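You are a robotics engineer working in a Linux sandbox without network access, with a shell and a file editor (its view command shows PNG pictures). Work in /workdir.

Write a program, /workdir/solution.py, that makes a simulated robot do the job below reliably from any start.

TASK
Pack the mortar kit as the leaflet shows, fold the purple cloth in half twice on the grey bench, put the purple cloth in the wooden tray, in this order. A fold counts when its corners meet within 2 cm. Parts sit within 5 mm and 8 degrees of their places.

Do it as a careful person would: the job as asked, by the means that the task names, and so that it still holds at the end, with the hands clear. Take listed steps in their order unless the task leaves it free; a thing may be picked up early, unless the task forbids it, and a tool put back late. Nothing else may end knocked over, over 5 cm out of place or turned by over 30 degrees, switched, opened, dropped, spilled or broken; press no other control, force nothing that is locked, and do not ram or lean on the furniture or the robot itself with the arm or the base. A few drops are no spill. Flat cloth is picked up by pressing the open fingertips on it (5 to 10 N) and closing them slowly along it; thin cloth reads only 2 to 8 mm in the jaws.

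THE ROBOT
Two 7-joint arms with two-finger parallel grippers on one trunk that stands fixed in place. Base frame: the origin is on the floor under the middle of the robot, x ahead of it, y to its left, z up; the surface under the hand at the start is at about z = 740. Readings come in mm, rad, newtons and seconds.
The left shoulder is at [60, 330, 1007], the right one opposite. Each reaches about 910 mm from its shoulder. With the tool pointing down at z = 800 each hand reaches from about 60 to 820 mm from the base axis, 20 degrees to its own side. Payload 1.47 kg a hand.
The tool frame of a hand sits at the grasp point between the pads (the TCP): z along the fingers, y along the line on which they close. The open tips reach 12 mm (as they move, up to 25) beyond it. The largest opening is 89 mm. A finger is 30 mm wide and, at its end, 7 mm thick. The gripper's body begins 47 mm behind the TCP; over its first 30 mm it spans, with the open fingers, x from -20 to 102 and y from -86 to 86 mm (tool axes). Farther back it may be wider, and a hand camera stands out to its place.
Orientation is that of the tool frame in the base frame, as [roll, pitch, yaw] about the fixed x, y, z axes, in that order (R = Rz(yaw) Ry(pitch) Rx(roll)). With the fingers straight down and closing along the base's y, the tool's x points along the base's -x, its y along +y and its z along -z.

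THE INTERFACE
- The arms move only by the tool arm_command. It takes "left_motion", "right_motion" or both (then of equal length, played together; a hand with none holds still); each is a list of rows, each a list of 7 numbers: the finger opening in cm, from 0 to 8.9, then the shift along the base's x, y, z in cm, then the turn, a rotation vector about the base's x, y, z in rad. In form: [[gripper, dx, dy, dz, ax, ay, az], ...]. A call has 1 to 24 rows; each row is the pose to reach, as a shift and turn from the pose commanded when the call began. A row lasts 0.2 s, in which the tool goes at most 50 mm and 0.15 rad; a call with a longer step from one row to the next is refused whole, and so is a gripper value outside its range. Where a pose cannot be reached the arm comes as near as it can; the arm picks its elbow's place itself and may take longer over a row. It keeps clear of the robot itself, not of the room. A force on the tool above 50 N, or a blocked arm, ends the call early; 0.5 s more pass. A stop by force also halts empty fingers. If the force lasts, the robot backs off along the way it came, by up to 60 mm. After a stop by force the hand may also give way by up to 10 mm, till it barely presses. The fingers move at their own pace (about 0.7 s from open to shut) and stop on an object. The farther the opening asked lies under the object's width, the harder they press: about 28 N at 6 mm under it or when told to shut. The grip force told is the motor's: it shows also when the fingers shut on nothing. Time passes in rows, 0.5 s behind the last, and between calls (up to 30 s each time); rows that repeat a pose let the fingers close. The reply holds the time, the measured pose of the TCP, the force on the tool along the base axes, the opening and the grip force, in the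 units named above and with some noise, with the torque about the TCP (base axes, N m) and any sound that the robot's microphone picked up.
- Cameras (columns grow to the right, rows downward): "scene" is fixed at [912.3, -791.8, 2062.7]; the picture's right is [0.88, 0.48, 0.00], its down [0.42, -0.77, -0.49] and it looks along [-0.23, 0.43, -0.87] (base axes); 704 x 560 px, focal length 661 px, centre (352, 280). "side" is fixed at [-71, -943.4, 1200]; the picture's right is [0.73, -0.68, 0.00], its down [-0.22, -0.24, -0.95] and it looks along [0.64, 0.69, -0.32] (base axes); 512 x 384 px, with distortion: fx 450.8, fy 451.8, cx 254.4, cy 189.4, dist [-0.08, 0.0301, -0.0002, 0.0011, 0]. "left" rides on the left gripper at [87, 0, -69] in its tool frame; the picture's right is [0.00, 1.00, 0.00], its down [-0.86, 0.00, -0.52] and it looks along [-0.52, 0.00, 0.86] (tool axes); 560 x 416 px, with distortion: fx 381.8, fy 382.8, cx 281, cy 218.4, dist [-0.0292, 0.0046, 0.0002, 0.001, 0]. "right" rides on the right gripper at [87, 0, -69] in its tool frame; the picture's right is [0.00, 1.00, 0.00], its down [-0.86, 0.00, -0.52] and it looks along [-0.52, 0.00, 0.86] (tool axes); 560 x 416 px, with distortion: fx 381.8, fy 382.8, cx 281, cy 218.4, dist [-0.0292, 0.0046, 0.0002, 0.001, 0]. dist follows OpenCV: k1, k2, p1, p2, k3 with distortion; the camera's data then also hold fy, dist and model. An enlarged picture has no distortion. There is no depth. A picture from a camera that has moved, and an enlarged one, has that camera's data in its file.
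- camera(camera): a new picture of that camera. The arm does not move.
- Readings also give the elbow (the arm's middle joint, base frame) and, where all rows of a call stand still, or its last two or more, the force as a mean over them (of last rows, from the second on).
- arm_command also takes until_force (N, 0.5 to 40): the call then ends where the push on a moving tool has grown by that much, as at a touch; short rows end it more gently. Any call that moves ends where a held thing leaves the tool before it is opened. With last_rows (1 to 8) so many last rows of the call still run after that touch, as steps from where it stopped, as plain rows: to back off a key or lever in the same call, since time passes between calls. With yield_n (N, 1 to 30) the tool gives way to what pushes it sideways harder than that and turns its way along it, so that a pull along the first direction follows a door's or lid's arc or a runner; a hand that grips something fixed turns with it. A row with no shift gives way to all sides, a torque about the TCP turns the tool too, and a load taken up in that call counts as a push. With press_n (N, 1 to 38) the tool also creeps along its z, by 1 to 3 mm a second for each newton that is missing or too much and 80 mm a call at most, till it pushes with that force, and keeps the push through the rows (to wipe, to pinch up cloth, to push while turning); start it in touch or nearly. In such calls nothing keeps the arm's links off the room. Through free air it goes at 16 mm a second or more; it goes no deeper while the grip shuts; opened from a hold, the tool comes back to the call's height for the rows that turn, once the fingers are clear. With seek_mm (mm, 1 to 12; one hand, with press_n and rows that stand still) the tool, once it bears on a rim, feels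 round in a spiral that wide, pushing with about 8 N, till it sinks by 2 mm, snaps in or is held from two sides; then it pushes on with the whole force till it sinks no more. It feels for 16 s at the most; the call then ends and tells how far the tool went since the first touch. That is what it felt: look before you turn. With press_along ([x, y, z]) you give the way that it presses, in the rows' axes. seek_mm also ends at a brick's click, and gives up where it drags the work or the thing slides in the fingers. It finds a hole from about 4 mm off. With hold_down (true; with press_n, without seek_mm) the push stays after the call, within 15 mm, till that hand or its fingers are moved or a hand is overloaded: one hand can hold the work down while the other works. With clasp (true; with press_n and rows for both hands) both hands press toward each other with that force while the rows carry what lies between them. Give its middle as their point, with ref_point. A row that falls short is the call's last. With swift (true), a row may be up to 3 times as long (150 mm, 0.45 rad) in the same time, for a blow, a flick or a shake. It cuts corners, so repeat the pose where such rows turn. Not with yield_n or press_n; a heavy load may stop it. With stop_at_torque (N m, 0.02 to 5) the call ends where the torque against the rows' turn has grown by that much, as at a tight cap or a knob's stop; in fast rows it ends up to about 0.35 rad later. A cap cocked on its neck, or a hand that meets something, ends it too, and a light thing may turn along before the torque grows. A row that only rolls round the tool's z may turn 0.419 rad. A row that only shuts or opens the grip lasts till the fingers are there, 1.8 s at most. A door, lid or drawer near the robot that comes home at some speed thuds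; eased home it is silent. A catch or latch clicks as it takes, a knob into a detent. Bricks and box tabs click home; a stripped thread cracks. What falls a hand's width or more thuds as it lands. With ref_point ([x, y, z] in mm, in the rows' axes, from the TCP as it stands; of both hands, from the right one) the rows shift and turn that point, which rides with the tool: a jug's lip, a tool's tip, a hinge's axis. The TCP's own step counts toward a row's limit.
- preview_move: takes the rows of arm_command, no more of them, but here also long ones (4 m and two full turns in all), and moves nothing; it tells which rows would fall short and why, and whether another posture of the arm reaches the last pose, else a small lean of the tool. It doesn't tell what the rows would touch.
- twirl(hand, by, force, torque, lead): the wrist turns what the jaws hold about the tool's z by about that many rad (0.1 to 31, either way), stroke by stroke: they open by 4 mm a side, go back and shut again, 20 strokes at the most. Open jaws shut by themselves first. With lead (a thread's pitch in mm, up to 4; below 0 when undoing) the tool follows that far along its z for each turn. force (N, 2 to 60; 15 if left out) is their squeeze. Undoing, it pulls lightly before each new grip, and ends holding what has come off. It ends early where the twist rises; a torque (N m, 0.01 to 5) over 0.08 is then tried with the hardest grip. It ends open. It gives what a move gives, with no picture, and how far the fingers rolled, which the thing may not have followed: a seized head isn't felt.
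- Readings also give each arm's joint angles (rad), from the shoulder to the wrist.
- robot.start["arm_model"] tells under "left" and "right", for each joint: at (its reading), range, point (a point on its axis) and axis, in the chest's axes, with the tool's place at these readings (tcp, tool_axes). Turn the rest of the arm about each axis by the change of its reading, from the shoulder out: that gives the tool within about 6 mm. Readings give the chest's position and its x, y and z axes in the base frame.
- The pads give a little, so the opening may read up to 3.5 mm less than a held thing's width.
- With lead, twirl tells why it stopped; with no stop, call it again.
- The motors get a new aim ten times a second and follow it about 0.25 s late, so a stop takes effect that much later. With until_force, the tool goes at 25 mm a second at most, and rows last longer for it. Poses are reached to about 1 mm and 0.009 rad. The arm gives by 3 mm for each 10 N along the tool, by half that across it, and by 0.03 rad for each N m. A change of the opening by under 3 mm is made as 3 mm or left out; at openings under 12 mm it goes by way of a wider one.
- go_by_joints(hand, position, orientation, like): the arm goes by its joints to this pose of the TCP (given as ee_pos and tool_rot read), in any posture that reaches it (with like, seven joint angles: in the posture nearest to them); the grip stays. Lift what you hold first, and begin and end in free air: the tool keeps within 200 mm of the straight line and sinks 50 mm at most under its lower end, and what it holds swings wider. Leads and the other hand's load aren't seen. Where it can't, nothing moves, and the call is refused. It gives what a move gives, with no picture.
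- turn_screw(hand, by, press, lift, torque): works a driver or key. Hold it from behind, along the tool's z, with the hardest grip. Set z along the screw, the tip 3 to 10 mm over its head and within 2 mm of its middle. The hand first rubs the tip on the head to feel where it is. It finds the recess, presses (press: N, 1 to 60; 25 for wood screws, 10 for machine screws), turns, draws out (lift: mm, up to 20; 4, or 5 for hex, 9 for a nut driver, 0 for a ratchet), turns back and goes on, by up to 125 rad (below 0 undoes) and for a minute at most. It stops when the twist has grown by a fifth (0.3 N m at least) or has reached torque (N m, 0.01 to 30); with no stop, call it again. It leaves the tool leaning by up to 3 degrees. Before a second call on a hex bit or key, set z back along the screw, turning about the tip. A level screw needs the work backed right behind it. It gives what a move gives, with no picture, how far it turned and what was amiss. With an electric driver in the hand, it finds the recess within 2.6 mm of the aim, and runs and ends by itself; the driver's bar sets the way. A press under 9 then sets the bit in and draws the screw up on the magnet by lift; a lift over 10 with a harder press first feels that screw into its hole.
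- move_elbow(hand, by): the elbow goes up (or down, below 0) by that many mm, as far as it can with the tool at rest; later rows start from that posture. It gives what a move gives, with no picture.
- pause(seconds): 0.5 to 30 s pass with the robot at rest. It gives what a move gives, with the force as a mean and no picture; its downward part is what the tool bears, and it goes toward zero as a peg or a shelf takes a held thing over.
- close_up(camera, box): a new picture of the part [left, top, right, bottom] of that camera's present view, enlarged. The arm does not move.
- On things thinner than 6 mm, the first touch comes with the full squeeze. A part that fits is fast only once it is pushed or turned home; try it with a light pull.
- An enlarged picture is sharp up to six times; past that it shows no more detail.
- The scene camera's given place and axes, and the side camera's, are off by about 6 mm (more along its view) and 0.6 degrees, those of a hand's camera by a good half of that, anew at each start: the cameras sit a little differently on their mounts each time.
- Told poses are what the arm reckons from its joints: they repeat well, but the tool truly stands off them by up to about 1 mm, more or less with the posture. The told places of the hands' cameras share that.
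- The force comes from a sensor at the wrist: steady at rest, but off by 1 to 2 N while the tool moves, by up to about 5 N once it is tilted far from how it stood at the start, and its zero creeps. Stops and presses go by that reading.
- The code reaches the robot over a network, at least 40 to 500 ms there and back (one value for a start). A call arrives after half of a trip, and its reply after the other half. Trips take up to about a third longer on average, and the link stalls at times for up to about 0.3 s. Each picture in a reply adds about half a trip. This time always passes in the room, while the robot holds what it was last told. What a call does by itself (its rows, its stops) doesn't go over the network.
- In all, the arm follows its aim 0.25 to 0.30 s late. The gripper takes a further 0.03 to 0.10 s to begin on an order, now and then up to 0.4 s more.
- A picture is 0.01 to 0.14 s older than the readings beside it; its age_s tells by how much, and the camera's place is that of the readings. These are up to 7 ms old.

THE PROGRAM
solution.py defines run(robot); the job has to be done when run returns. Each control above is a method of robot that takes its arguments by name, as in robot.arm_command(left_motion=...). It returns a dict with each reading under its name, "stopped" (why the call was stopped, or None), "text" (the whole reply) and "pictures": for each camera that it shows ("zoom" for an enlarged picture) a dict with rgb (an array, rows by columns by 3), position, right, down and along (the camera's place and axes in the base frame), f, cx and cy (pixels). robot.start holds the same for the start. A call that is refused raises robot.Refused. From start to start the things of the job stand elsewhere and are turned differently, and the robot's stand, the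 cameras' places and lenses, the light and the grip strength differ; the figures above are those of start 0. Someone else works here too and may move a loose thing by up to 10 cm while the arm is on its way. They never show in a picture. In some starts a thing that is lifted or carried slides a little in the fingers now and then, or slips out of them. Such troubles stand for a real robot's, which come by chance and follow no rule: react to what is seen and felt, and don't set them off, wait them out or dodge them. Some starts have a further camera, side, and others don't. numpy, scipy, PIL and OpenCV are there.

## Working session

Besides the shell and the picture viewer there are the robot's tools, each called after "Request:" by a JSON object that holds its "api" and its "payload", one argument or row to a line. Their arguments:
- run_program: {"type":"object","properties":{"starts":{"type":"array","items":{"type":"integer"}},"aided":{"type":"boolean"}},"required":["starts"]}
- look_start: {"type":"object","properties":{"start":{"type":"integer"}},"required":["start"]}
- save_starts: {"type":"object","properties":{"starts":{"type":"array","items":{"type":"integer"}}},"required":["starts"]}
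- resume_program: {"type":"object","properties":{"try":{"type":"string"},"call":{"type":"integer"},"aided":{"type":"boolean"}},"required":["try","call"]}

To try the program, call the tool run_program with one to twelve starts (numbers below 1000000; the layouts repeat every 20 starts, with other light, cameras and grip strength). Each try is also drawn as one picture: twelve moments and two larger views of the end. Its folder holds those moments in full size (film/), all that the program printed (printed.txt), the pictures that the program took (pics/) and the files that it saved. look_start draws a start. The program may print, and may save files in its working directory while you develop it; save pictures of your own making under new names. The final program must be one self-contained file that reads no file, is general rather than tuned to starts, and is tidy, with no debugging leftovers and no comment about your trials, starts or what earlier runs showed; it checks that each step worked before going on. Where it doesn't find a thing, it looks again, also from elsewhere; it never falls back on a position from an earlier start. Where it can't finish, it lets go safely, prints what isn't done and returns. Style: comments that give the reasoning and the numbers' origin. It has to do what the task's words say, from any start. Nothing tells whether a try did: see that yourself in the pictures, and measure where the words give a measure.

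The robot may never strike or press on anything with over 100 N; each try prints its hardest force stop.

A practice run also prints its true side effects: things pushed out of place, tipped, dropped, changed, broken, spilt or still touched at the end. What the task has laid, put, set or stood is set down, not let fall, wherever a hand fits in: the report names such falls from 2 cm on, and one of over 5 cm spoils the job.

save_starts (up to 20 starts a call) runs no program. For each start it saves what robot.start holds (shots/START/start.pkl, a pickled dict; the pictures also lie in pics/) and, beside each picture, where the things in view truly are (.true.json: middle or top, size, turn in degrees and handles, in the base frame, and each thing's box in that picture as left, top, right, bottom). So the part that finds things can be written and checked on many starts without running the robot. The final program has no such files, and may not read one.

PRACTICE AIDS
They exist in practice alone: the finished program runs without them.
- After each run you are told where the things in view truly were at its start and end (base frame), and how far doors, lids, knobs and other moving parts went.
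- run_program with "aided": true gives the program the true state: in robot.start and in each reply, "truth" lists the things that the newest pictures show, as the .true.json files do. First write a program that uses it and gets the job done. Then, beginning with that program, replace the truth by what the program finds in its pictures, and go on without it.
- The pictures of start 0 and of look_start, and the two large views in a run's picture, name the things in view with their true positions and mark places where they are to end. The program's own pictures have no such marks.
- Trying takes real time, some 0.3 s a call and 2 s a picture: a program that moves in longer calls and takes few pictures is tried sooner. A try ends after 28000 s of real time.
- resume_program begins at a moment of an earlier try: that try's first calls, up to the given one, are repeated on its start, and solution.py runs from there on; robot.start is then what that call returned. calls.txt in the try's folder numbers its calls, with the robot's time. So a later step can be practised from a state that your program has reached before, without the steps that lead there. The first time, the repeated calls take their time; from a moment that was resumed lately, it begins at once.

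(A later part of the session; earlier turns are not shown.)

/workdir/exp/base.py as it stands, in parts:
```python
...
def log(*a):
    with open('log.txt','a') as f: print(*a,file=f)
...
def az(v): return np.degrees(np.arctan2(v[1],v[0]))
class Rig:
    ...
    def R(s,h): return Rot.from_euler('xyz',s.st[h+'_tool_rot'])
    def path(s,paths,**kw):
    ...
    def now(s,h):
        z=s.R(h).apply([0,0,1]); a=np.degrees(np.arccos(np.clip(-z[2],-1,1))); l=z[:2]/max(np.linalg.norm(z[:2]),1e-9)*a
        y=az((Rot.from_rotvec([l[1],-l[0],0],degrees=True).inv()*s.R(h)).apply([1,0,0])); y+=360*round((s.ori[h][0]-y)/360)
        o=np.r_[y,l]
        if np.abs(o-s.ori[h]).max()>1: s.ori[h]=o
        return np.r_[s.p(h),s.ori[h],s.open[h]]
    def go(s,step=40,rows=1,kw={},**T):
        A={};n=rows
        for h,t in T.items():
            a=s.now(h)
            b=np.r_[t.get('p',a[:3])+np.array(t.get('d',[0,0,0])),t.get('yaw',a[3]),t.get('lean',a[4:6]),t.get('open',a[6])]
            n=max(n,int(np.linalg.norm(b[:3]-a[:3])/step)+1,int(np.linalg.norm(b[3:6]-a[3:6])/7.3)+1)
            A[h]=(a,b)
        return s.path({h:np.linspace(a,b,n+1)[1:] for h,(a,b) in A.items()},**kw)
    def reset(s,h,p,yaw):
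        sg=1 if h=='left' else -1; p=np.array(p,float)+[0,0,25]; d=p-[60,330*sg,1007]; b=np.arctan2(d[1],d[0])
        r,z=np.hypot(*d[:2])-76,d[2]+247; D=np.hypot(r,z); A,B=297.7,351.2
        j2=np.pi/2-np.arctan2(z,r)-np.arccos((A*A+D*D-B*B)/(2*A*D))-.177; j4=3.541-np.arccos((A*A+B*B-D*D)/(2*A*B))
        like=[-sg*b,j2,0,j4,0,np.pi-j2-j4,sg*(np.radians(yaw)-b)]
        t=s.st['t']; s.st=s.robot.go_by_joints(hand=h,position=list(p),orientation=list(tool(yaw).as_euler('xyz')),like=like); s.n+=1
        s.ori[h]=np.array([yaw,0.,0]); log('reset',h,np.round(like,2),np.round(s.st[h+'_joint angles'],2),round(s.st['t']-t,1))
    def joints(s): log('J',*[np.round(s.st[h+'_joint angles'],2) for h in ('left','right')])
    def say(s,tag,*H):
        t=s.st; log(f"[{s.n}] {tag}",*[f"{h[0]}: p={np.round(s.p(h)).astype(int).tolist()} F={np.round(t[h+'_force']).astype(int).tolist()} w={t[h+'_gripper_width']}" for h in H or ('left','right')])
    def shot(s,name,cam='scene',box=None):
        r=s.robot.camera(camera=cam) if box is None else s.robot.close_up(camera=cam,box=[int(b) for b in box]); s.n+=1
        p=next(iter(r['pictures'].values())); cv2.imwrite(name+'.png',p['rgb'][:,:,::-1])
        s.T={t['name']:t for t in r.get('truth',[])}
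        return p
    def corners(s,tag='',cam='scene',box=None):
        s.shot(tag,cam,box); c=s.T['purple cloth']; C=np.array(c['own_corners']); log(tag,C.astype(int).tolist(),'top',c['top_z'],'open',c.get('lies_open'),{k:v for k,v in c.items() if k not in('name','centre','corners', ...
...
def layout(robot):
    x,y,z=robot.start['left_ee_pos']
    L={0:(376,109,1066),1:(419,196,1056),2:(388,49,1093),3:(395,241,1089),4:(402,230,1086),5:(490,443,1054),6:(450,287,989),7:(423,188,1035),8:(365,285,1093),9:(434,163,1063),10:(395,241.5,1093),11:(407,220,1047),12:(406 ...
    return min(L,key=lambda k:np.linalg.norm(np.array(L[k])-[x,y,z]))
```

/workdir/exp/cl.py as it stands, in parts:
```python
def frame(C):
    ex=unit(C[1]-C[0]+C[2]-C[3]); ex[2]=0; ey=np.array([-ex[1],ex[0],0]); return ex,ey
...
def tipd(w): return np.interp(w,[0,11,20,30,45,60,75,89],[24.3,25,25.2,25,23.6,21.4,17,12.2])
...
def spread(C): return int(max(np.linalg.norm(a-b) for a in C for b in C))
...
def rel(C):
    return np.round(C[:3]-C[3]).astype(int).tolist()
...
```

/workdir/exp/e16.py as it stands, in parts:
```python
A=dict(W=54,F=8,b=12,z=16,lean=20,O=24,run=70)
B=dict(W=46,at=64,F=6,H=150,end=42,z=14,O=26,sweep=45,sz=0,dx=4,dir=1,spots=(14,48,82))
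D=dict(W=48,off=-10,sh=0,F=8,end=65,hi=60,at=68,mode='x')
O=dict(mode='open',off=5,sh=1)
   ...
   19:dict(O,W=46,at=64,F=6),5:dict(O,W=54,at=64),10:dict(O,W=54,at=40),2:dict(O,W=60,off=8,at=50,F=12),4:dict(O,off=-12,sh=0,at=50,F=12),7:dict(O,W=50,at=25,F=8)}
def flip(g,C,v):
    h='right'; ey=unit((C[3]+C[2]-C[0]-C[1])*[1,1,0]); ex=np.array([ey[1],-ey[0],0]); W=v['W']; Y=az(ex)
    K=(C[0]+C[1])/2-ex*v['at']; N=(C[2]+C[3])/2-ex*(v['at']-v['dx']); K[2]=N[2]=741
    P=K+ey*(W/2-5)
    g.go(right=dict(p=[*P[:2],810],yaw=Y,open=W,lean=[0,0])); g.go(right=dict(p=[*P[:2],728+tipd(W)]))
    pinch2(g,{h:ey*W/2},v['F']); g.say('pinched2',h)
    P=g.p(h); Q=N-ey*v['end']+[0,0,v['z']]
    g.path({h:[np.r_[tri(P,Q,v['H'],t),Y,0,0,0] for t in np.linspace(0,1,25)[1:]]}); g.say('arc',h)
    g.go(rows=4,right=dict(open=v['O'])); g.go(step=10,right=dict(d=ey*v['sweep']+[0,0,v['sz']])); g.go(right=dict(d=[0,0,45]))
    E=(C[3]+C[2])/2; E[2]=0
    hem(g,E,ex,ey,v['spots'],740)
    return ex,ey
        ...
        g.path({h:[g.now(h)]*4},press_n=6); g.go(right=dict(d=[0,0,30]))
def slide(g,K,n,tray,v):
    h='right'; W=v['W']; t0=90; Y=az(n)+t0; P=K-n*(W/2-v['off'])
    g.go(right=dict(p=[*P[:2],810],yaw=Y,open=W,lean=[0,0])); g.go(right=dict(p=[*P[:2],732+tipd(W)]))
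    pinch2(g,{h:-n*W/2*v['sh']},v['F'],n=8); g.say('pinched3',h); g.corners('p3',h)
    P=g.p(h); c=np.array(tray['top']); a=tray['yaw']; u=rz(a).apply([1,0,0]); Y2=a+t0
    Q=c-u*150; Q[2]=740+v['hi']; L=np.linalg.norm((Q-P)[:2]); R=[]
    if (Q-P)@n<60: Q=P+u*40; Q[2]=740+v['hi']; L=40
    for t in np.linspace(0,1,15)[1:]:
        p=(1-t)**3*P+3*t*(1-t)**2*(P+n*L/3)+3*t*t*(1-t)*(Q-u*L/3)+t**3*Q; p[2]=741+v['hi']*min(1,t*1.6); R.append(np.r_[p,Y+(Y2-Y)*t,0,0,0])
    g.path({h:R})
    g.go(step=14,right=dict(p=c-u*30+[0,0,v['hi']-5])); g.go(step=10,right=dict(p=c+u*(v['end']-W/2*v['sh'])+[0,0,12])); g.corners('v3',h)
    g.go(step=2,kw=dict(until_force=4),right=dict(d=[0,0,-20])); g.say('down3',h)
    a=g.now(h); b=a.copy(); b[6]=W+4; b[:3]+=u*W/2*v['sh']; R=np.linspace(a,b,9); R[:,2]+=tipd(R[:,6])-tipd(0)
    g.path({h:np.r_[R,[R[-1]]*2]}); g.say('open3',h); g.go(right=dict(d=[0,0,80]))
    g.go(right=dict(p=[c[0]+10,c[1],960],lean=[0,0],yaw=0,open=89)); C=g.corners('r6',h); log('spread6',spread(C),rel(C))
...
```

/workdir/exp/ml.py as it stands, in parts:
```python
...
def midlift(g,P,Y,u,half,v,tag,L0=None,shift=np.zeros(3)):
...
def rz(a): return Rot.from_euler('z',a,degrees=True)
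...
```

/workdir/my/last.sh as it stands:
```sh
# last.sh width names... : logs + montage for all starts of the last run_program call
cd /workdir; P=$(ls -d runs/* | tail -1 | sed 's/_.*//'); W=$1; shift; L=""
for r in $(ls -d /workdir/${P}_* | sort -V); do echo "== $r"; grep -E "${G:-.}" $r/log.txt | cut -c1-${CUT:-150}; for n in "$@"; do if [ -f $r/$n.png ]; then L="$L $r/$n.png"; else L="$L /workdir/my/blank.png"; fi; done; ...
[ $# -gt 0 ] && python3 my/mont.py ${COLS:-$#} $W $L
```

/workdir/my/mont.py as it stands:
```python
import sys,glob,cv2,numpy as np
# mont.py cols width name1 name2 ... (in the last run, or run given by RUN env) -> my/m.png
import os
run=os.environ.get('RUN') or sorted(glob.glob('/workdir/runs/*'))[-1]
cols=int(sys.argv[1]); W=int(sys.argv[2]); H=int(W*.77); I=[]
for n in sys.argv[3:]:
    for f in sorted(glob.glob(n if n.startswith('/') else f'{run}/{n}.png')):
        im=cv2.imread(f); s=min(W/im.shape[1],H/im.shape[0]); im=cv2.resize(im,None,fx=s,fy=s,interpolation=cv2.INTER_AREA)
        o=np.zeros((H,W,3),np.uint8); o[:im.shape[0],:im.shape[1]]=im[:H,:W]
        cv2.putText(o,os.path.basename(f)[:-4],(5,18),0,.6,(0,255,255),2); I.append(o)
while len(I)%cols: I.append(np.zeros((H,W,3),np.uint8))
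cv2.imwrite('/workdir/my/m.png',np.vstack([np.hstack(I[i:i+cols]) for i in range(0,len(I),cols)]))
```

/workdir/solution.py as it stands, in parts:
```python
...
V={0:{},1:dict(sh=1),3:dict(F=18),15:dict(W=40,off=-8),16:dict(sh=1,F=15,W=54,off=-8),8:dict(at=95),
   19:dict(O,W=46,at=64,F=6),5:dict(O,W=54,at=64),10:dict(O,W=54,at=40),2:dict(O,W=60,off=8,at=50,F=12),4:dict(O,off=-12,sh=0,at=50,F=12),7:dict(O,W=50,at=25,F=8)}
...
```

View /workdir/my/m.png

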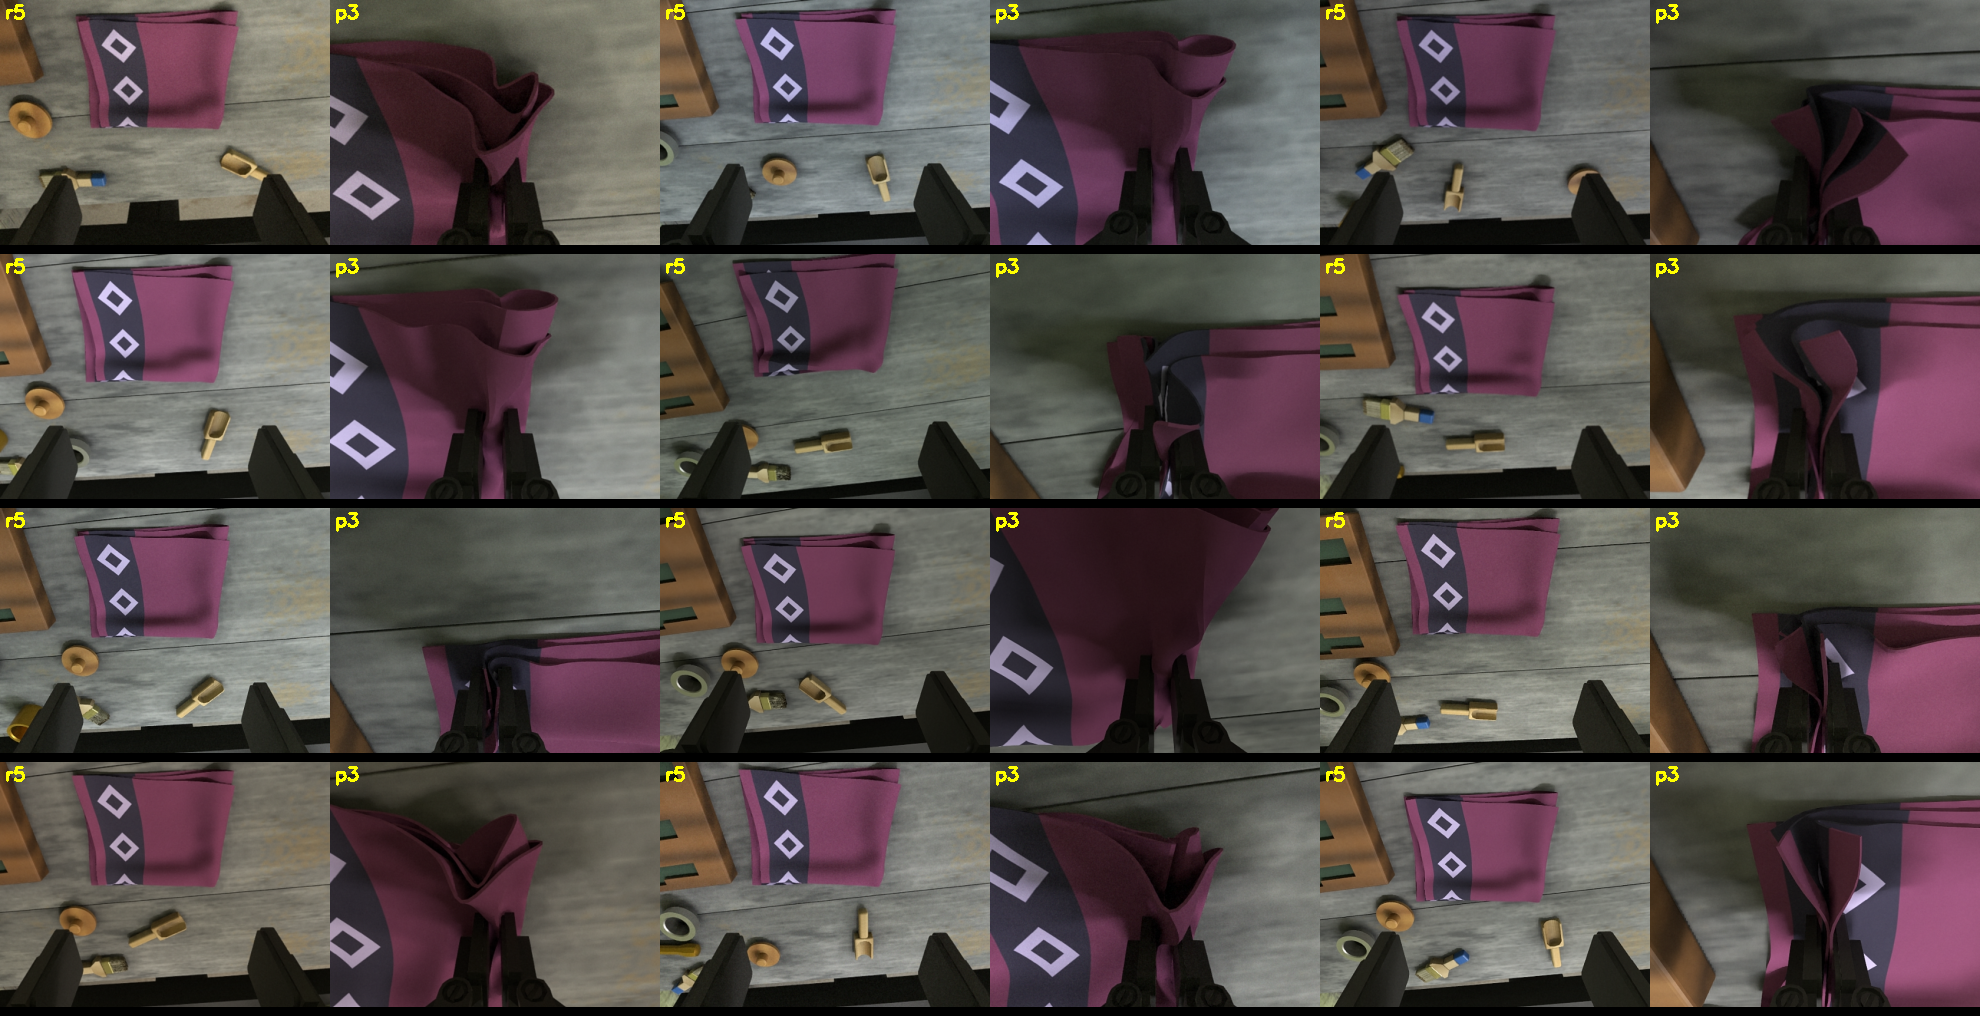

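```bash
cd /workdir
grep -n camera runs/019_start1/calls.txt | head -3; grep -n camera runs/019_start3/calls.txt | head -3
python3 - <<'EOF'
s=open('/workdir/exp/e16.py').read()
i=s.index('def flip'); j=s.index('def slide')
open('/workdir/exp/f2.py','w').write("A=dict(W=54,F=8,b=12,z=16,lean=20,O=24,run=70)\nB=dict(W=46,at=64,F=6,H=150,end=42,z=14,O=26,sweep=45,sz=0,dx=4,dir=1,spots=(14,48,82))\n"+s[i:j]+'''
def folds(g,robot):
    a=dict(A); b=B
    g.T={t['name']:t for t in robot.start['truth']}; C=np.array(g.T['purple cloth']['own_corners']); g.tray=dict(g.T['wipe tray'])
    c0=C.mean(0); ex,ey=frame(C); y=az(ex); a['end']=c0[0]-(475 if c0[1]<-30 else 450)
    g.reset('left',[500,250,950],-90); g.reset('right',[500,-300,950],90)
    midlift(g,{'left':(C[2]+C[3])/2-ey*a['b'],'right':(C[0]+C[1])/2+ey*a['b']},{'left':y-90,'right':y+90},-ex,141.5,a,'1')
    g.go(left=dict(p=[400,450,950],yaw=0,lean=[0,0]),right=dict(p=[500,c0[1]-60,930],yaw=0,lean=[0,0]))
    C=g.corners('c4','right'); log('gaps',np.round(C[1]-C[0]),np.round(C[2]-C[3]))
    ex,ey=flip(g,C,b); c=C.mean(0)+ey*90
    g.go(right=dict(p=[540,c[1],930],open=89))
''')
EOF
cat > exp/e17.py <<'EOF'
D=dict(th=50,W=36,at=60,ins=28,hold=80,hi=60,th2=30,end=40)
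def scoop(g,C,ex,ey,tray,v):
    h='right'; W=v['W']; th=np.radians(v['th']); Y=az(ex); K=C.mean(0)-ey*180-ex*v['at']; K[2]=740; ez=np.array([0,0,1.])
    cl=ey*np.cos(th)+ez*np.sin(th); zt=ey*np.sin(th)-ez*np.cos(th)
    def centre(tip,w): return tip+cl*w/2+zt*(25-tipd(w))
    tip=K-ey*22+ez*7*np.sin(th)
    g.go(right=dict(p=centre(tip,W)+[0,-40,90],yaw=Y,open=W,lean=ey[:2]*v['th']))
    H=K+ey*v['hold']
    g.go(left=dict(p=H+[0,0,100],yaw=Y,open=0,lean=-ey[:2]*15)); g.go(left=dict(p=H+[0,0,14]),right=dict(p=centre(tip,W)+[0,0,8]))
    g.go(step=2,kw=dict(until_force=3),left=dict(d=[0,0,-20])); g.say('hold','left')
    g.go(step=2,kw=dict(until_force=2),right=dict(d=[0,0,-20])); g.say('touch',h); log('expected',centre(tip,W).round(1),g.p(h).round(1)); g.joints()
    g.shot('s1',h); g.shot('t1','left')
    g.go(step=5,right=dict(d=ey*(22+v['ins'])+[0,0,.5])); g.say('in'); g.corners('s2',h); g.shot('t2','left')
    a=g.now(h); R=[]
    for w in np.r_[np.linspace(W,4,6)[1:],0,0,0]:
        b=a.copy(); b[6]=w; w=max(w,7); b[:3]+=cl*(w-W)/2+zt*(tipd(W)-tipd(w))+ez*1.5; R.append(b)
    g.path({h:R}); g.say('shut'); g.corners('s3',h)
    g.go(left=dict(d=[0,0,60])); g.go(left=dict(p=[400,400,950],lean=[0,0]))
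    n=-ey; P=g.p(h); c=np.array(tray['top']); a=tray['yaw']; u=rz(a).apply([1,0,0]); Y2=a+90
    Q=c-u*150; Q[2]=740+v['hi']; L=np.linalg.norm((Q-P)[:2]); R=[]
    if (Q-P)@n<60: Q=P+u*40; Q[2]=740+v['hi']; L=40
    for t in np.linspace(0,1,15)[1:]:
        p=(1-t)**3*P+3*t*(1-t)**2*(P+n*L/3)+3*t*t*(1-t)*(Q-u*L/3)+t**3*Q; p[2]=P[2]+(740+v['hi']-P[2])*min(1,t*1.6); y=Y+(Y2-Y)*t
        R.append(np.r_[p,y,rz(y).apply([0,1,0])[:2]*(v['th']+(v['th2']-v['th'])*t),0])
    g.path({h:R}); g.corners('s4',h)
    g.go(step=14,right=dict(p=c+u*(v['end']-20)+[0,0,v['hi']-15])); g.go(step=10,right=dict(p=c+u*v['end']+[0,0,14])); g.corners('s5',h); g.say('down',h)
    g.go(rows=4,right=dict(open=24,d=[0,0,4])); g.go(step=8,right=dict(d=u*28+[0,0,25])); g.go(right=dict(d=[0,0,80]))
    g.go(right=dict(p=[c[0]+10,c[1],960],lean=[0,0],yaw=0,open=89)); C=g.corners('r6',h); log('spread6',spread(C),rel(C))
def run(robot):
    g=Rig(robot); v=dict(D)
    if robot.start['t']==0: folds(g,robot); tray=g.tray
    else: tray=dict(top=[612.,-449,745],yaw=-116)
    C=g.corners('r5','right'); log('spread',spread(C),rel(C)); ex=rz(g.now('right')[3]).apply([1,0,0]); ey=rz(90).apply(ex)
    scoop(g,C,ex,ey,tray,v)
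EOF
cat exp/base.py exp/cl.py exp/ml.py exp/f2.py exp/e17.py > solution.py; python3 -c "import solution"
```

```text
14:14 37.4 s camera
33:33 77.0 s camera
38:38 87.4 s camera
14:14 39.5 s camera
33:33 77.7 s camera
38:38 88.4 s camera
```

Request:
{"api": "resume_program", "payload": {
  "try": "019_start1",
  "call": 32,
  "aided": true
}}

```text
start 1: the program ran to its end; ended at 125 s after 25 calls; force stops 0; side effects: none; picture: runs/020_start1/film.png
truly, at the start (base frame, mm): brass mortar middle [526.0, 528.0, 762.0], turned -14.0 degrees; cup sieve middle [450.0, 276.0, 754.0], turned 8.0 degrees; knobbed cover middle [378.0, 105.0, 754.0], turned 73.0 degrees; brass pestle middle [371.0, 436.0, 751.0], turned -60.0 degrees; small brush middle [315.0, 214.0, 747.0], turned 116.0 degrees; powder scoop middle [346.0, -62.0, 748.0], turned -166.0 degrees; purple cloth middle [565.0, -69.0, 741.0], its own corners [[407.0, -245.0, 741.0], [689.0, -263.0, 741.0], [717.0, 100.0, 741.0], [434.0, 117.0, 741.0]], 100% lying open; grey bench top [620.0, -50.0, 740.0], turned -90.0 degrees; wipe tray top [612.0, -449.0, 745.0], turned -116.0 degrees; wooden tray middle [612.0, -449.0, 755.0], turned -116.0 degrees; kit board middle [587.0, 278.0, 754.0], turned -90.0 degrees
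truly, at the end (base frame, mm): brass mortar middle [526.0, 528.0, 762.0], turned -14.0 degrees; cup sieve middle [450.0, 276.0, 754.0], turned 8.0 degrees; knobbed cover middle [378.0, 105.0, 754.0], turned 73.0 degrees; brass pestle middle [371.0, 436.0, 751.0], turned -60.0 degrees; small brush middle [315.0, 214.0, 747.0], turned 116.0 degrees; powder scoop middle [346.0, -62.0, 748.0], turned -166.0 degrees; purple cloth middle [608.0, -418.0, 751.0], its own corners [[702.0, -377.0, 767.0], [691.0, -372.0, 769.0], [687.0, -370.0, 780.0], [685.0, -368.0, 774.0]], 26% lying open; grey bench top [620.0, -50.0, 740.0], turned -90.0 degrees; wipe tray top [612.0, -449.0, 745.0], turned -116.0 degrees; wooden tray middle [612.0, -449.0, 755.0], turned -116.0 degrees; kit board middle [587.0, 278.0, 754.0], turned -90.0 degrees
```

```bash
cd /workdir && COLS=4 CUT=170 sh my/last.sh 480 s1 t1 s2 t2 s3 s4 s5 r6
```

```text
== /workdir/runs/020_start1
r5 [[608, 113, 751], [612, 107, 744], [613, 107, 743], [609, 103, 741]] top 766.0 open 0.27 {}
spread 14 [[-1, 10, 10], [3, 4, 3], [4, 4, 2]]
[5] hold l: p=[543, 13, 744] F=[-1, 0, 1] w=0.0
[6] touch r: p=[535, -77, 759] F=[1, 1, 2] w=35.9
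expected [535.1 -76.9 758.8] [535.2 -76.7 759. ]
J [ 0.56  0.57 -0.05  1.9   0.48  0.61  0.06] [ 0.17  0.5   0.04  2.13  1.39  0.82 -0.88]
[9] in l: p=[543, 13, 744] F=[-1, 0, 0] w=0.0 r: p=[539, -27, 759] F=[1, 0, 2] w=36.3
s2 [[608, 113, 751], [612, 107, 744], [613, 107, 743], [609, 103, 741]] top 771.0 open 0.25 {}
[12] shut l: p=[543, 13, 744] F=[-1, -1, 0] w=0.0 r: p=[539, -36, 750] F=[1, 1, 3] w=5.1
s3 [[608, 112, 752], [612, 107, 745], [613, 107, 743], [609, 103, 741]] top 766.0 open 0.25 {}
s4 [[766, -207, 749], [757, -197, 749], [759, -188, 743], [754, -191, 741]] top 823.0 open 0.23 {}
s5 [[702, -377, 767], [691, -372, 769], [687, -370, 780], [685, -367, 774]] top 783.0 open 0.25 {}
[20] down r: p=[594, -485, 760] F=[0, 1, 2] w=3.5
r6 [[702, -377, 767], [691, -372, 769], [687, -370, 780], [685, -368, 774]] top 780.0 open 0.26 {}
spread6 21 [[17, -9, -7], [6, -4, -5], [2, -2, 6]]
```

View /workdir/my/m.png

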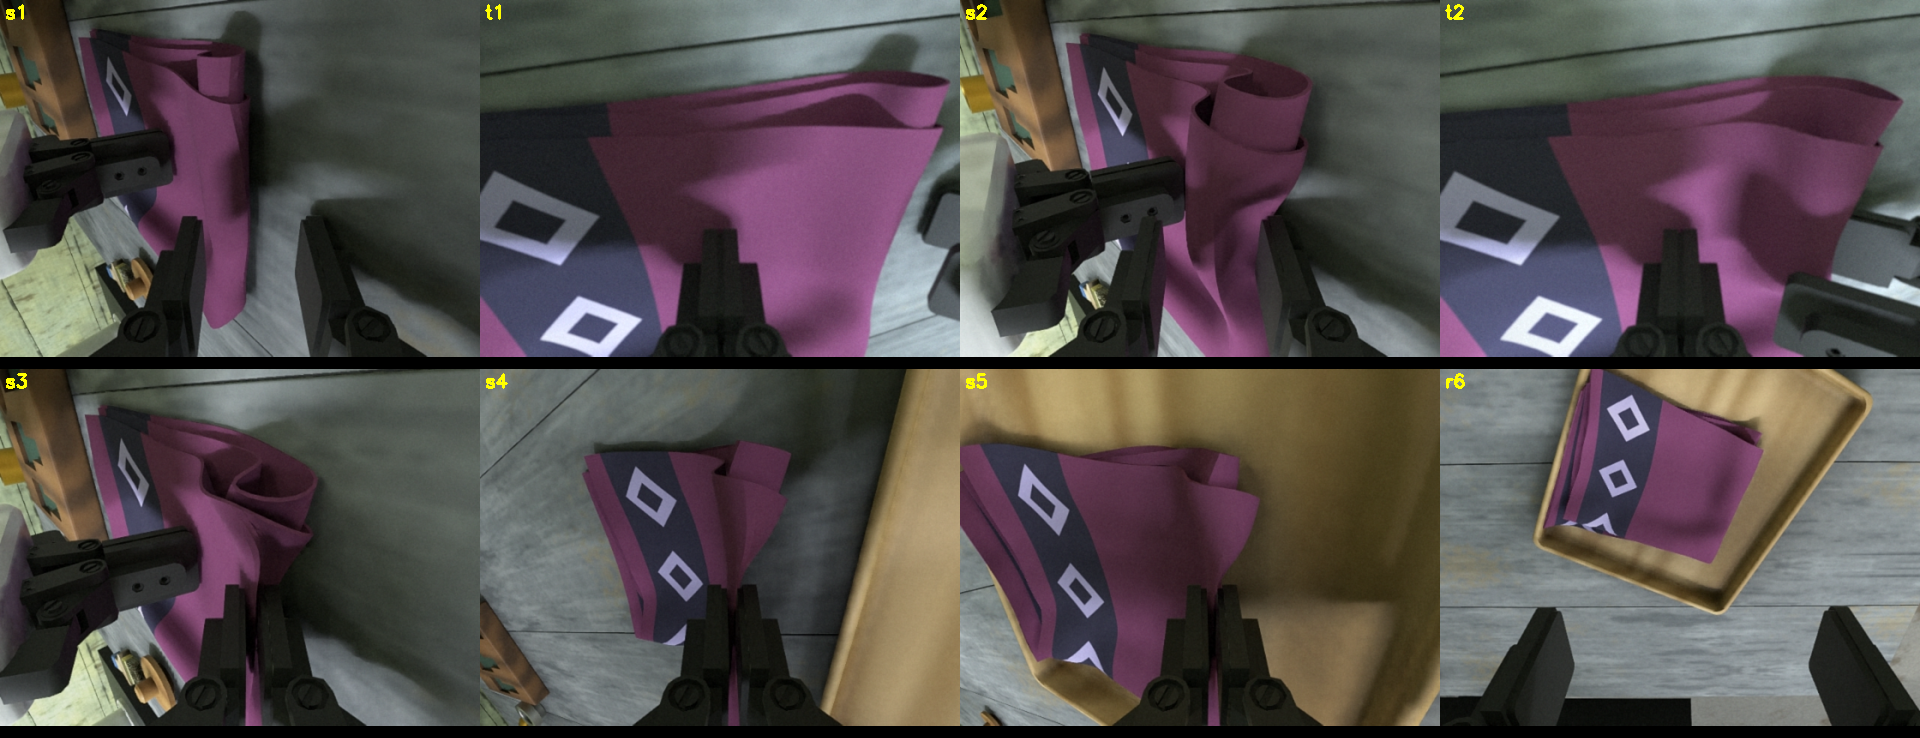

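```bash
cd /workdir && cat > exp/e18.py <<'EOF'
def run(robot):
    g=Rig(robot); h='right'
    C=g.corners('r5','right'); Y=g.now('right')[3]; ex=rz(Y).apply([1,0,0]); ey=rz(90).apply(ex); ez=np.array([0,0,1.])
    K=C.mean(0)-ey*180-ex*60; K[2]=740
    def geo(T):
        th=np.radians(T); return ey*np.cos(th)+ez*np.sin(th),ey*np.sin(th)-ez*np.cos(th)
    def centre(tip,w,T): cl,zt=geo(T); return tip+ez*7*np.sin(np.radians(T))+cl*w/2+zt*(25-tipd(w))
    g.go(right=dict(p=centre(K-ey*25,36,50)+[0,-20,90],yaw=Y,open=36,lean=ey[:2]*50))
    for T,W in ((56,36),(62,36),(68,36),(62,20),(62,60)):
        p=centre(K-ey*25,W,T); g.go(right=dict(p=p+[0,0,40],lean=ey[:2]*T,open=W)); g.go(step=3,kw=dict(until_force=2),right=dict(p=p-[0,0,5])); log(T,W,(g.p(h)-p).round(1),g.st['right_moment']); g.go(right=dict(d=[0,0,40]))
    T,W=56,36; cl,zt=geo(T); p=centre(K-ey*14,W,T)
    H=K+ey*62+ex*35
    g.go(left=dict(p=H+[0,0,100],yaw=Y,open=0,lean=-ey[:2]*20),right=dict(p=p+[0,0,30],lean=ey[:2]*T,open=W)); g.go(left=dict(p=H+[0,0,14]),right=dict(p=p+[0,0,6]))
    g.go(step=2,kw=dict(until_force=4),left=dict(d=[0,0,-20])); g.say('hold','left')
    g.go(step=2,kw=dict(until_force=2),right=dict(d=[0,0,-20])); g.say('touch',h); a=g.now(h); a[2]+=.5
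    def rows(D): return [a+np.r_[d,0,0,0,0] for d in D]
    def back(): g.path({h:rows([np.zeros(3)]*3)})
    # stairs
    D=[ey*10,ey*18]; s=18
    for k in range(2): D+=[ey*(s+2)+ez*4,ey*(s+4)+ez*8,ey*(s+4)+ez*8,ey*(s+10)+ez*4,ey*(s+16),ey*(s+16)]; s+=16
    g.path({h:rows(D[:5])}); g.shot('a1',h); g.path({h:rows(D[5:])}); g.shot('a2',h); g.go(step=10,right=dict(p=a[:3])); g.shot('a3',h)
    # saw
    g.path({h:rows([ey*(10+40*i/23)+ex*7*[0,1,1,0,-1,-1][i%6] for i in range(24)]+[ey*50])}); g.shot('b1',h); g.go(step=10,right=dict(p=a[:3])); g.shot('b2',h)
    # straight
    g.go(step=5,right=dict(d=ey*30)); g.shot('c1',h); g.go(step=5,right=dict(d=ey*20)); g.corners('c2',h); g.say('end')
EOF
cat exp/base.py exp/cl.py exp/ml.py exp/f2.py exp/e18.py > solution.py; python3 -c "import solution"
```

```text
(no output)
```

Request:
{"api": "resume_program", "payload": {
  "try": "019_start1",
  "call": 32,
  "aided": true
}}

```text
start 1: the program ran to its end; ended at 144 s after 36 calls; force stops 0; side effects: wipe cloth is still touched; picture: runs/021_start1/film.png
truly, at the start (base frame, mm): brass mortar middle [526.0, 528.0, 762.0], turned -14.0 degrees; cup sieve middle [450.0, 276.0, 754.0], turned 8.0 degrees; knobbed cover middle [378.0, 105.0, 754.0], turned 73.0 degrees; brass pestle middle [371.0, 436.0, 751.0], turned -60.0 degrees; small brush middle [315.0, 214.0, 747.0], turned 116.0 degrees; powder scoop middle [346.0, -62.0, 748.0], turned -166.0 degrees; purple cloth middle [565.0, -69.0, 741.0], its own corners [[407.0, -245.0, 741.0], [689.0, -263.0, 741.0], [717.0, 100.0, 741.0], [434.0, 117.0, 741.0]], 100% lying open; grey bench top [620.0, -50.0, 740.0], turned -90.0 degrees; wipe tray top [612.0, -449.0, 745.0], turned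 -116.0 degrees; wooden tray middle [612.0, -449.0, 755.0], turned -116.0 degrees; kit board middle [587.0, 278.0, 754.0], turned -90.0 degrees
truly, at the end (base frame, mm): brass mortar middle [526.0, 528.0, 762.0], turned -14.0 degrees; cup sieve middle [450.0, 276.0, 754.0], turned 8.0 degrees; knobbed cover middle [378.0, 105.0, 754.0], turned 73.0 degrees; brass pestle middle [371.0, 436.0, 751.0], turned -60.0 degrees; small brush middle [315.0, 214.0, 747.0], turned 116.0 degrees; powder scoop middle [346.0, -62.0, 748.0], turned -166.0 degrees; purple cloth middle [542.0, 32.0, 746.0], its own corners [[619.0, 110.0, 751.0], [621.0, 104.0, 744.0], [622.0, 104.0, 743.0], [618.0, 101.0, 741.0]], 25% lying open; grey bench top [620.0, -50.0, 740.0], turned -90.0 degrees; wipe tray top [612.0, -449.0, 745.0], turned -116.0 degrees; kit board middle [587.0, 278.0, 754.0], turned -90.0 degrees; kit leaflet middle [843.0, 308.0, 873.0], turned -93.0 degrees; wooden tray middle [612.0, -449.0, 755.0], turned -116.0 degrees
```

```bash
cd /workdir && COLS=4 CUT=170 sh my/last.sh 480 a1 a2 a3 b1 b2 c1 c2
```

```text
== /workdir/runs/021_start1
r5 [[608, 113, 751], [612, 107, 744], [613, 107, 743], [609, 103, 741]] top 766.0 open 0.27 {}
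56 36 [ 0.4 -0.4  1. ] [-0.28, 0.06, 0.09]
62 36 [ 0.1 -0.3  4.6] [-0.33, 0.08, 0.07]
68 36 [ 0.1  0.1 13.3] [-0.36, 0.09, 0.14]
62 20 [ 0.4 -0.3  7. ] [-0.3, 0.07, 0.12]
62 60 [-0.  -0.2  1.9] [-0.29, 0.03, 0.06]
[20] hold l: p=[577, -8, 746] F=[-1, 0, 1] w=0.0
[21] touch r: p=[536, -70, 761] F=[1, 1, 2] w=35.1
c2 [[619, 110, 751], [621, 104, 744], [622, 104, 743], [618, 101, 741]] top 770.0 open 0.25 {}
[36] end l: p=[577, -8, 746] F=[-1, 0, 1] w=0.0 r: p=[540, -20, 762] F=[1, 1, 2] w=35.1
```

View /workdir/my/m.png

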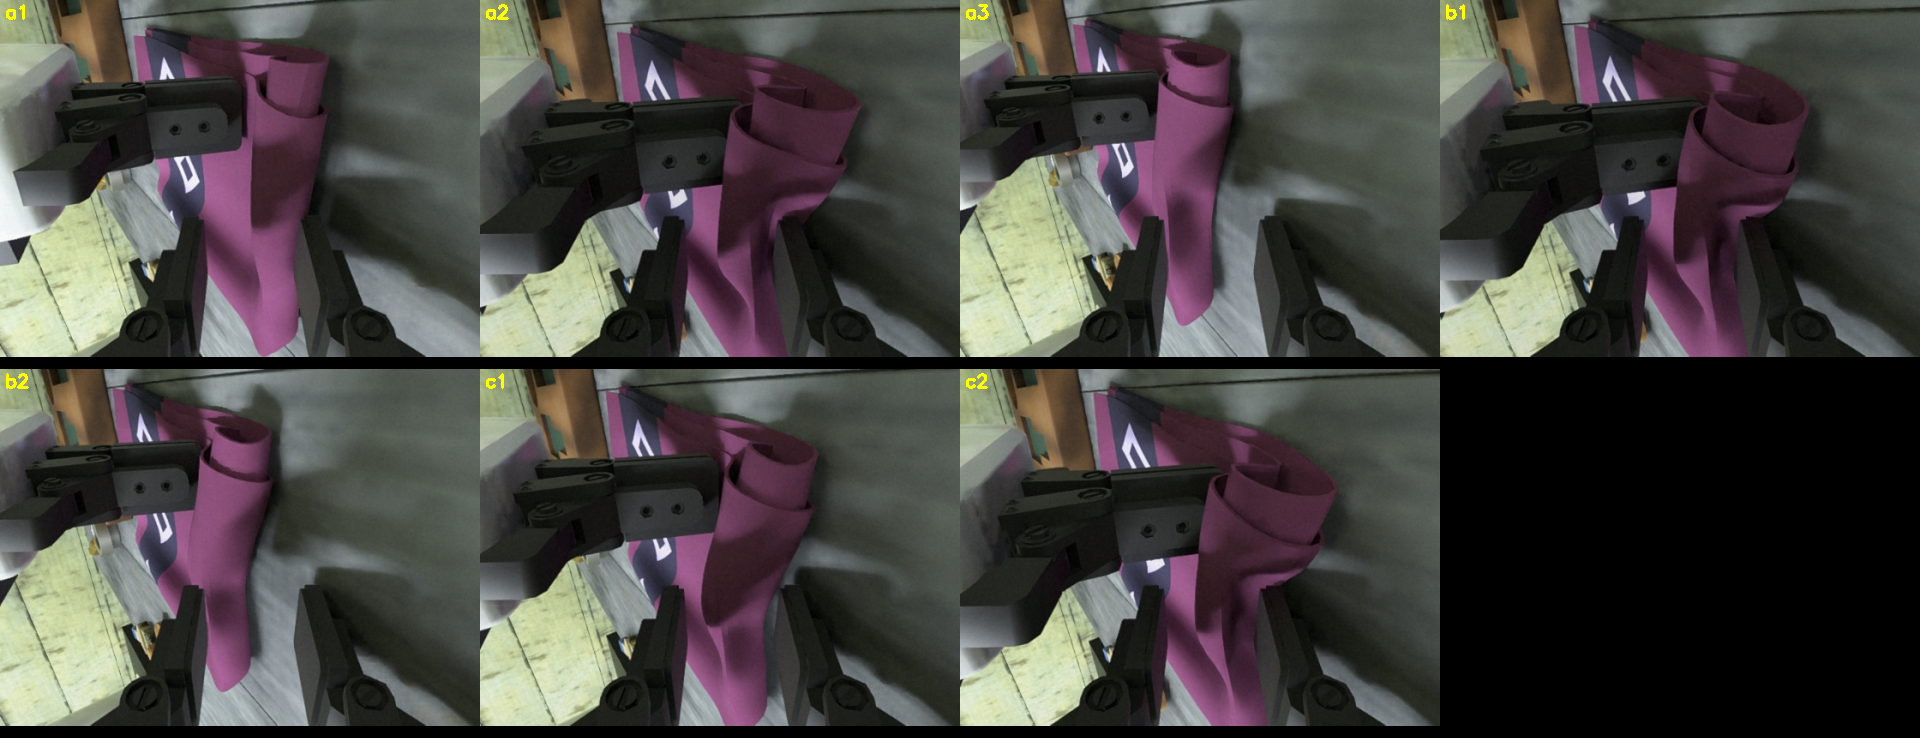

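```bash
cd /workdir
cat > exp/e19.py <<'EOF'
def pop():
    L=open('/workdir/queue.txt').read().split('\n'); open('/workdir/queue.txt','w').write('\n'.join(L[1:])); log(L[0]); return eval(L[0])
D=dict(at=62,hold=115,HF=8,hi=60,th2=25,end=62,hl=35)
def clamp(g,C,ex,ey,v):
    h='right'; Y=az(ex); K=C.mean(0)-ey*180-ex*v['at']; K[2]=740; ez=np.array([0,0,1.]); dz=0
    def row(s,z,T,w):
        th=np.radians(T); cl=ey*np.cos(th)+ez*np.sin(th); zt=ey*np.sin(th)-ez*np.cos(th); w2=max(w,7)
        return np.r_[K+ey*s+ez*(z+dz+7*np.sin(th))+cl*w2/2+zt*(25-tipd(w2)),Y,ey[:2]*T,w]
    WP=v['wp']; r=row(*WP[0]); H=K+ey*v['hold']
    g.go(right=dict(p=r[:3]+[0,0,60],yaw=Y,open=r[6],lean=r[4:6]))
    g.go(left=dict(p=H+[0,60,100],yaw=Y,open=0,lean=-ey[:2]*v['hl'])); g.go(left=dict(p=H+[0,0,16]),right=dict(p=r[:3]+[0,0,7]))
    g.go(step=2,kw=dict(until_force=v['HF']),left=dict(d=[0,0,-20])); g.say('hold','left')
    g.go(step=2,kw=dict(until_force=2),right=dict(d=[0,0,-20])); dz=g.p(h)[2]-r[2]; log('dz',round(dz,1))
    for k,(a,b) in enumerate(zip(WP[:-1],WP[1:])):
        n=int(max(abs(np.array(b)-a)/[5,5,4,6]))+1
        g.path({h:[row(*q) for q in np.linspace(a,b,n+1)[1:]]+[row(*b)]*(3 if b[3]==0 else 0)}); g.say('wp',h); g.corners(f's{k}',h)
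    g.go(left=dict(d=[0,30,50])); g.go(left=dict(p=[400,400,950],lean=[0,0]))
def carry(g,ey,tray,v):
    h='right'; Y,T=g.now(h)[3],np.linalg.norm(g.now(h)[4:6])
    n=-ey; P=g.p(h); c=np.array(tray['top']); a=tray['yaw']; u=rz(a).apply([1,0,0]); Y2=a+90
    Q=c-u*150; Q[2]=740+v['hi']; L=np.linalg.norm((Q-P)[:2]); R=[]
    if (Q-P)@n<60: Q=P+u*40; Q[2]=740+v['hi']; L=40
    for t in np.linspace(0,1,15)[1:]:
        p=(1-t)**3*P+3*t*(1-t)**2*(P+n*L/3)+3*t*t*(1-t)*(Q-u*L/3)+t**3*Q; p[2]=P[2]+(740+v['hi']-P[2])*min(1,t*1.6); y=Y+(Y2-Y)*t
        R.append(np.r_[p,y,rz(y).apply([0,1,0])[:2]*(T+(v['th2']-T)*t),0])
    g.path({h:R}); g.say('up',h)
    g.go(step=14,right=dict(p=c+u*(v['end']-20)+[0,0,v['hi']-15])); g.go(step=10,right=dict(p=c+u*v['end']+[0,0,14])); g.corners('s5',h)
    g.go(rows=4,right=dict(open=24,d=[0,0,4])); g.go(step=8,right=dict(d=u*16+[0,0,30])); g.go(right=dict(d=[0,0,80]))
    g.go(right=dict(p=[c[0]+10,c[1],960],lean=[0,0],yaw=0,open=89)); C=g.corners('r6',h); C=rz(Y-Y2).apply(C); log('spread6',spread(C),rel(C))
def run(robot):
    g=Rig(robot)
    if robot.start['t']==0: v=V[layout(robot)]; log(v); folds(g,robot); tray=g.tray
    else: v=pop(); tray=dict(top=[612.,-449,745],yaw=-116)
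    v={**D,**v}
    C=g.corners('r5','right'); log('spread',spread(C),rel(C)); ex=rz(g.now('right')[3]).apply([1,0,0]); ey=rz(90).apply(ex)
    clamp(g,C,ex,ey,v); carry(g,ey,tray,v)
EOF
cat > queue.txt <<'EOF'
dict(wp=[(-8,0,8,56),(20,0,12,28),(41,3,20,0)],hold=105)
dict(wp=[(-8,0,30,40),(30,0,30,40),(30,0,10,40),(30,1,22,0)])
dict(wp=[(-8,0,30,44),(22,0,30,44),(22,0,9,44),(36,4,15,0)])
EOF
cat exp/base.py exp/cl.py exp/ml.py exp/f2.py exp/e19.py > solution.py; python3 -c "import solution"
cat > my/lastn.sh <<'EOF'
# lastn.sh N width names... : logs + montage for the last N runs
cd /workdir; N=$1; W=$2; shift; shift; L=""
for r in $(ls -d /workdir/runs/* | tail -$N); do echo "== $r"; grep -E "${G:-.}" $r/log.txt | cut -c1-${CUT:-130}; for n in "$@"; do if [ -f $r/$n.png ]; then L="$L $r/$n.png"; else L="$L /workdir/my/blank.png"; fi; done; done
[ $# -gt 0 ] && python3 my/mont.py ${COLS:-$#} $W $L
EOF
```

```text
(no output)
```

Request:
{"api": "resume_program", "payload": {
  "try": "019_start1",
  "call": 32,
  "aided": true
}}

```text
start 1: the program ran to its end; ended at 115 s after 21 calls; force stops 0; side effects: none; picture: runs/022_start1/film.png
truly, at the start (base frame, mm): brass mortar middle [526.0, 528.0, 762.0], turned -14.0 degrees; cup sieve middle [450.0, 276.0, 754.0], turned 8.0 degrees; knobbed cover middle [378.0, 105.0, 754.0], turned 73.0 degrees; brass pestle middle [371.0, 436.0, 751.0], turned -60.0 degrees; small brush middle [315.0, 214.0, 747.0], turned 116.0 degrees; powder scoop middle [346.0, -62.0, 748.0], turned -166.0 degrees; purple cloth middle [565.0, -69.0, 741.0], its own corners [[407.0, -245.0, 741.0], [689.0, -263.0, 741.0], [717.0, 100.0, 741.0], [434.0, 117.0, 741.0]], 100% lying open; grey bench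 top [620.0, -50.0, 740.0], turned -90.0 degrees; wipe tray top [612.0, -449.0, 745.0], turned -116.0 degrees; wooden tray middle [612.0, -449.0, 755.0], turned -116.0 degrees; kit board middle [587.0, 278.0, 754.0], turned -90.0 degrees
truly, at the end (base frame, mm): brass mortar middle [526.0, 528.0, 762.0], turned -14.0 degrees; cup sieve middle [450.0, 276.0, 754.0], turned 8.0 degrees; knobbed cover middle [378.0, 105.0, 754.0], turned 73.0 degrees; brass pestle middle [371.0, 436.0, 751.0], turned -60.0 degrees; small brush middle [315.0, 214.0, 747.0], turned 116.0 degrees; powder scoop middle [346.0, -62.0, 748.0], turned -166.0 degrees; purple cloth middle [608.0, -450.0, 750.0], its own corners [[708.0, -413.0, 755.0], [704.0, -408.0, 752.0], [706.0, -388.0, 748.0], [703.0, -391.0, 746.0]], 28% lying open; grey bench top [620.0, -50.0, 740.0], turned -90.0 degrees; wipe tray top [612.0, -449.0, 745.0], turned -116.0 degrees; wooden tray middle [612.0, -449.0, 755.0], turned -116.0 degrees; kit board middle [587.0, 278.0, 754.0], turned -90.0 degrees
```

```bash
cd /workdir && cat queue.txt; sh my/lastn.sh 1 400 s0 s1 s5 r6
```

```text
dict(wp=[(-8,0,30,40),(30,0,30,40),(30,0,10,40),(30,1,22,0)])
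dict(wp=[(-8,0,30,44),(22,0,30,44),(22,0,9,44),(36,4,15,0)])
== /workdir/runs/022_start1
dict(wp=[(-8,0,8,56),(20,0,12,28),(41,3,20,0)],hold=105)
r5 [[608, 113, 751], [612, 107, 744], [613, 107, 743], [609, 103, 741]] top 766.0 open 0.27 {}
spread 14 [[-1, 10, 10], [3, 4, 3], [4, 4, 2]]
[5] hold l: p=[543, 37, 746] F=[-2, -1, 1] w=0.0
dz -0.7
[7] wp r: p=[537, -33, 744] F=[-1, 0, 1] w=27.7
s0 [[609, 113, 751], [613, 106, 744], [614, 107, 743], [610, 103, 741]] top 768.0 open 0.26 {}
[9] wp r: p=[538, -23, 745] F=[0, 0, 1] w=6.2
s1 [[611, 109, 751], [613, 107, 745], [614, 107, 743], [610, 103, 741]] top 773.0 open 0.23 {}
[13] up r: p=[677, -314, 800] F=[0, 0, 0] w=3.5
s5 [[708, -413, 755], [703, -408, 752], [706, -388, 748], [703, -391, 746]] top 786.0 open 0.26 {}
r6 [[708, -413, 755], [704, -408, 752], [706, -388, 748], [703, -391, 746]] top 768.0 open 0.28 {}
spread6 26 [[13, -19, 9], [7, -15, 6], [2, 4, 2]]
```

View /workdir/my/m.png

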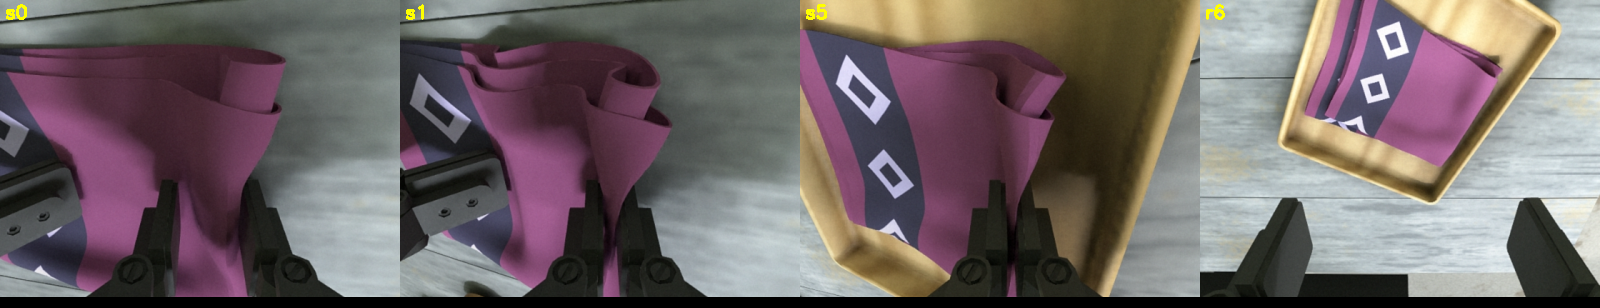

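Request:
{"api": "resume_program", "payload": {
  "try": "019_start1",
  "call": 32,
  "aided": true
}}

```text
start 1: the program ran to its end; ended at 120 s after 23 calls; force stops 0; side effects: none; picture: runs/023_start1/film.png
truly, at the start (base frame, mm): brass mortar middle [526.0, 528.0, 762.0], turned -14.0 degrees; cup sieve middle [450.0, 276.0, 754.0], turned 8.0 degrees; knobbed cover middle [378.0, 105.0, 754.0], turned 73.0 degrees; brass pestle middle [371.0, 436.0, 751.0], turned -60.0 degrees; small brush middle [315.0, 214.0, 747.0], turned 116.0 degrees; powder scoop middle [346.0, -62.0, 748.0], turned -166.0 degrees; purple cloth middle [565.0, -69.0, 741.0], its own corners [[407.0, -245.0, 741.0], [689.0, -263.0, 741.0], [717.0, 100.0, 741.0], [434.0, 117.0, 741.0]], 100% lying open; grey bench top [620.0, -50.0, 740.0], turned -90.0 degrees; wipe tray top [612.0, -449.0, 745.0], turned -116.0 degrees; wooden tray middle [612.0, -449.0, 755.0], turned -116.0 degrees; kit board middle [587.0, 278.0, 754.0], turned -90.0 degrees
truly, at the end (base frame, mm): brass mortar middle [526.0, 528.0, 762.0], turned -14.0 degrees; cup sieve middle [450.0, 276.0, 754.0], turned 8.0 degrees; knobbed cover middle [378.0, 105.0, 754.0], turned 73.0 degrees; brass pestle middle [371.0, 436.0, 751.0], turned -60.0 degrees; small brush middle [315.0, 214.0, 747.0], turned 116.0 degrees; powder scoop middle [346.0, -62.0, 748.0], turned -166.0 degrees; purple cloth middle [605.0, -449.0, 750.0], its own corners [[703.0, -416.0, 755.0], [696.0, -400.0, 754.0], [701.0, -382.0, 748.0], [698.0, -386.0, 746.0]], 30% lying open; grey bench top [620.0, -50.0, 740.0], turned -90.0 degrees; wipe tray top [612.0, -449.0, 745.0], turned -116.0 degrees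; wooden tray middle [612.0, -449.0, 755.0], turned -116.0 degrees; kit board middle [587.0, 278.0, 754.0], turned -90.0 degrees
```

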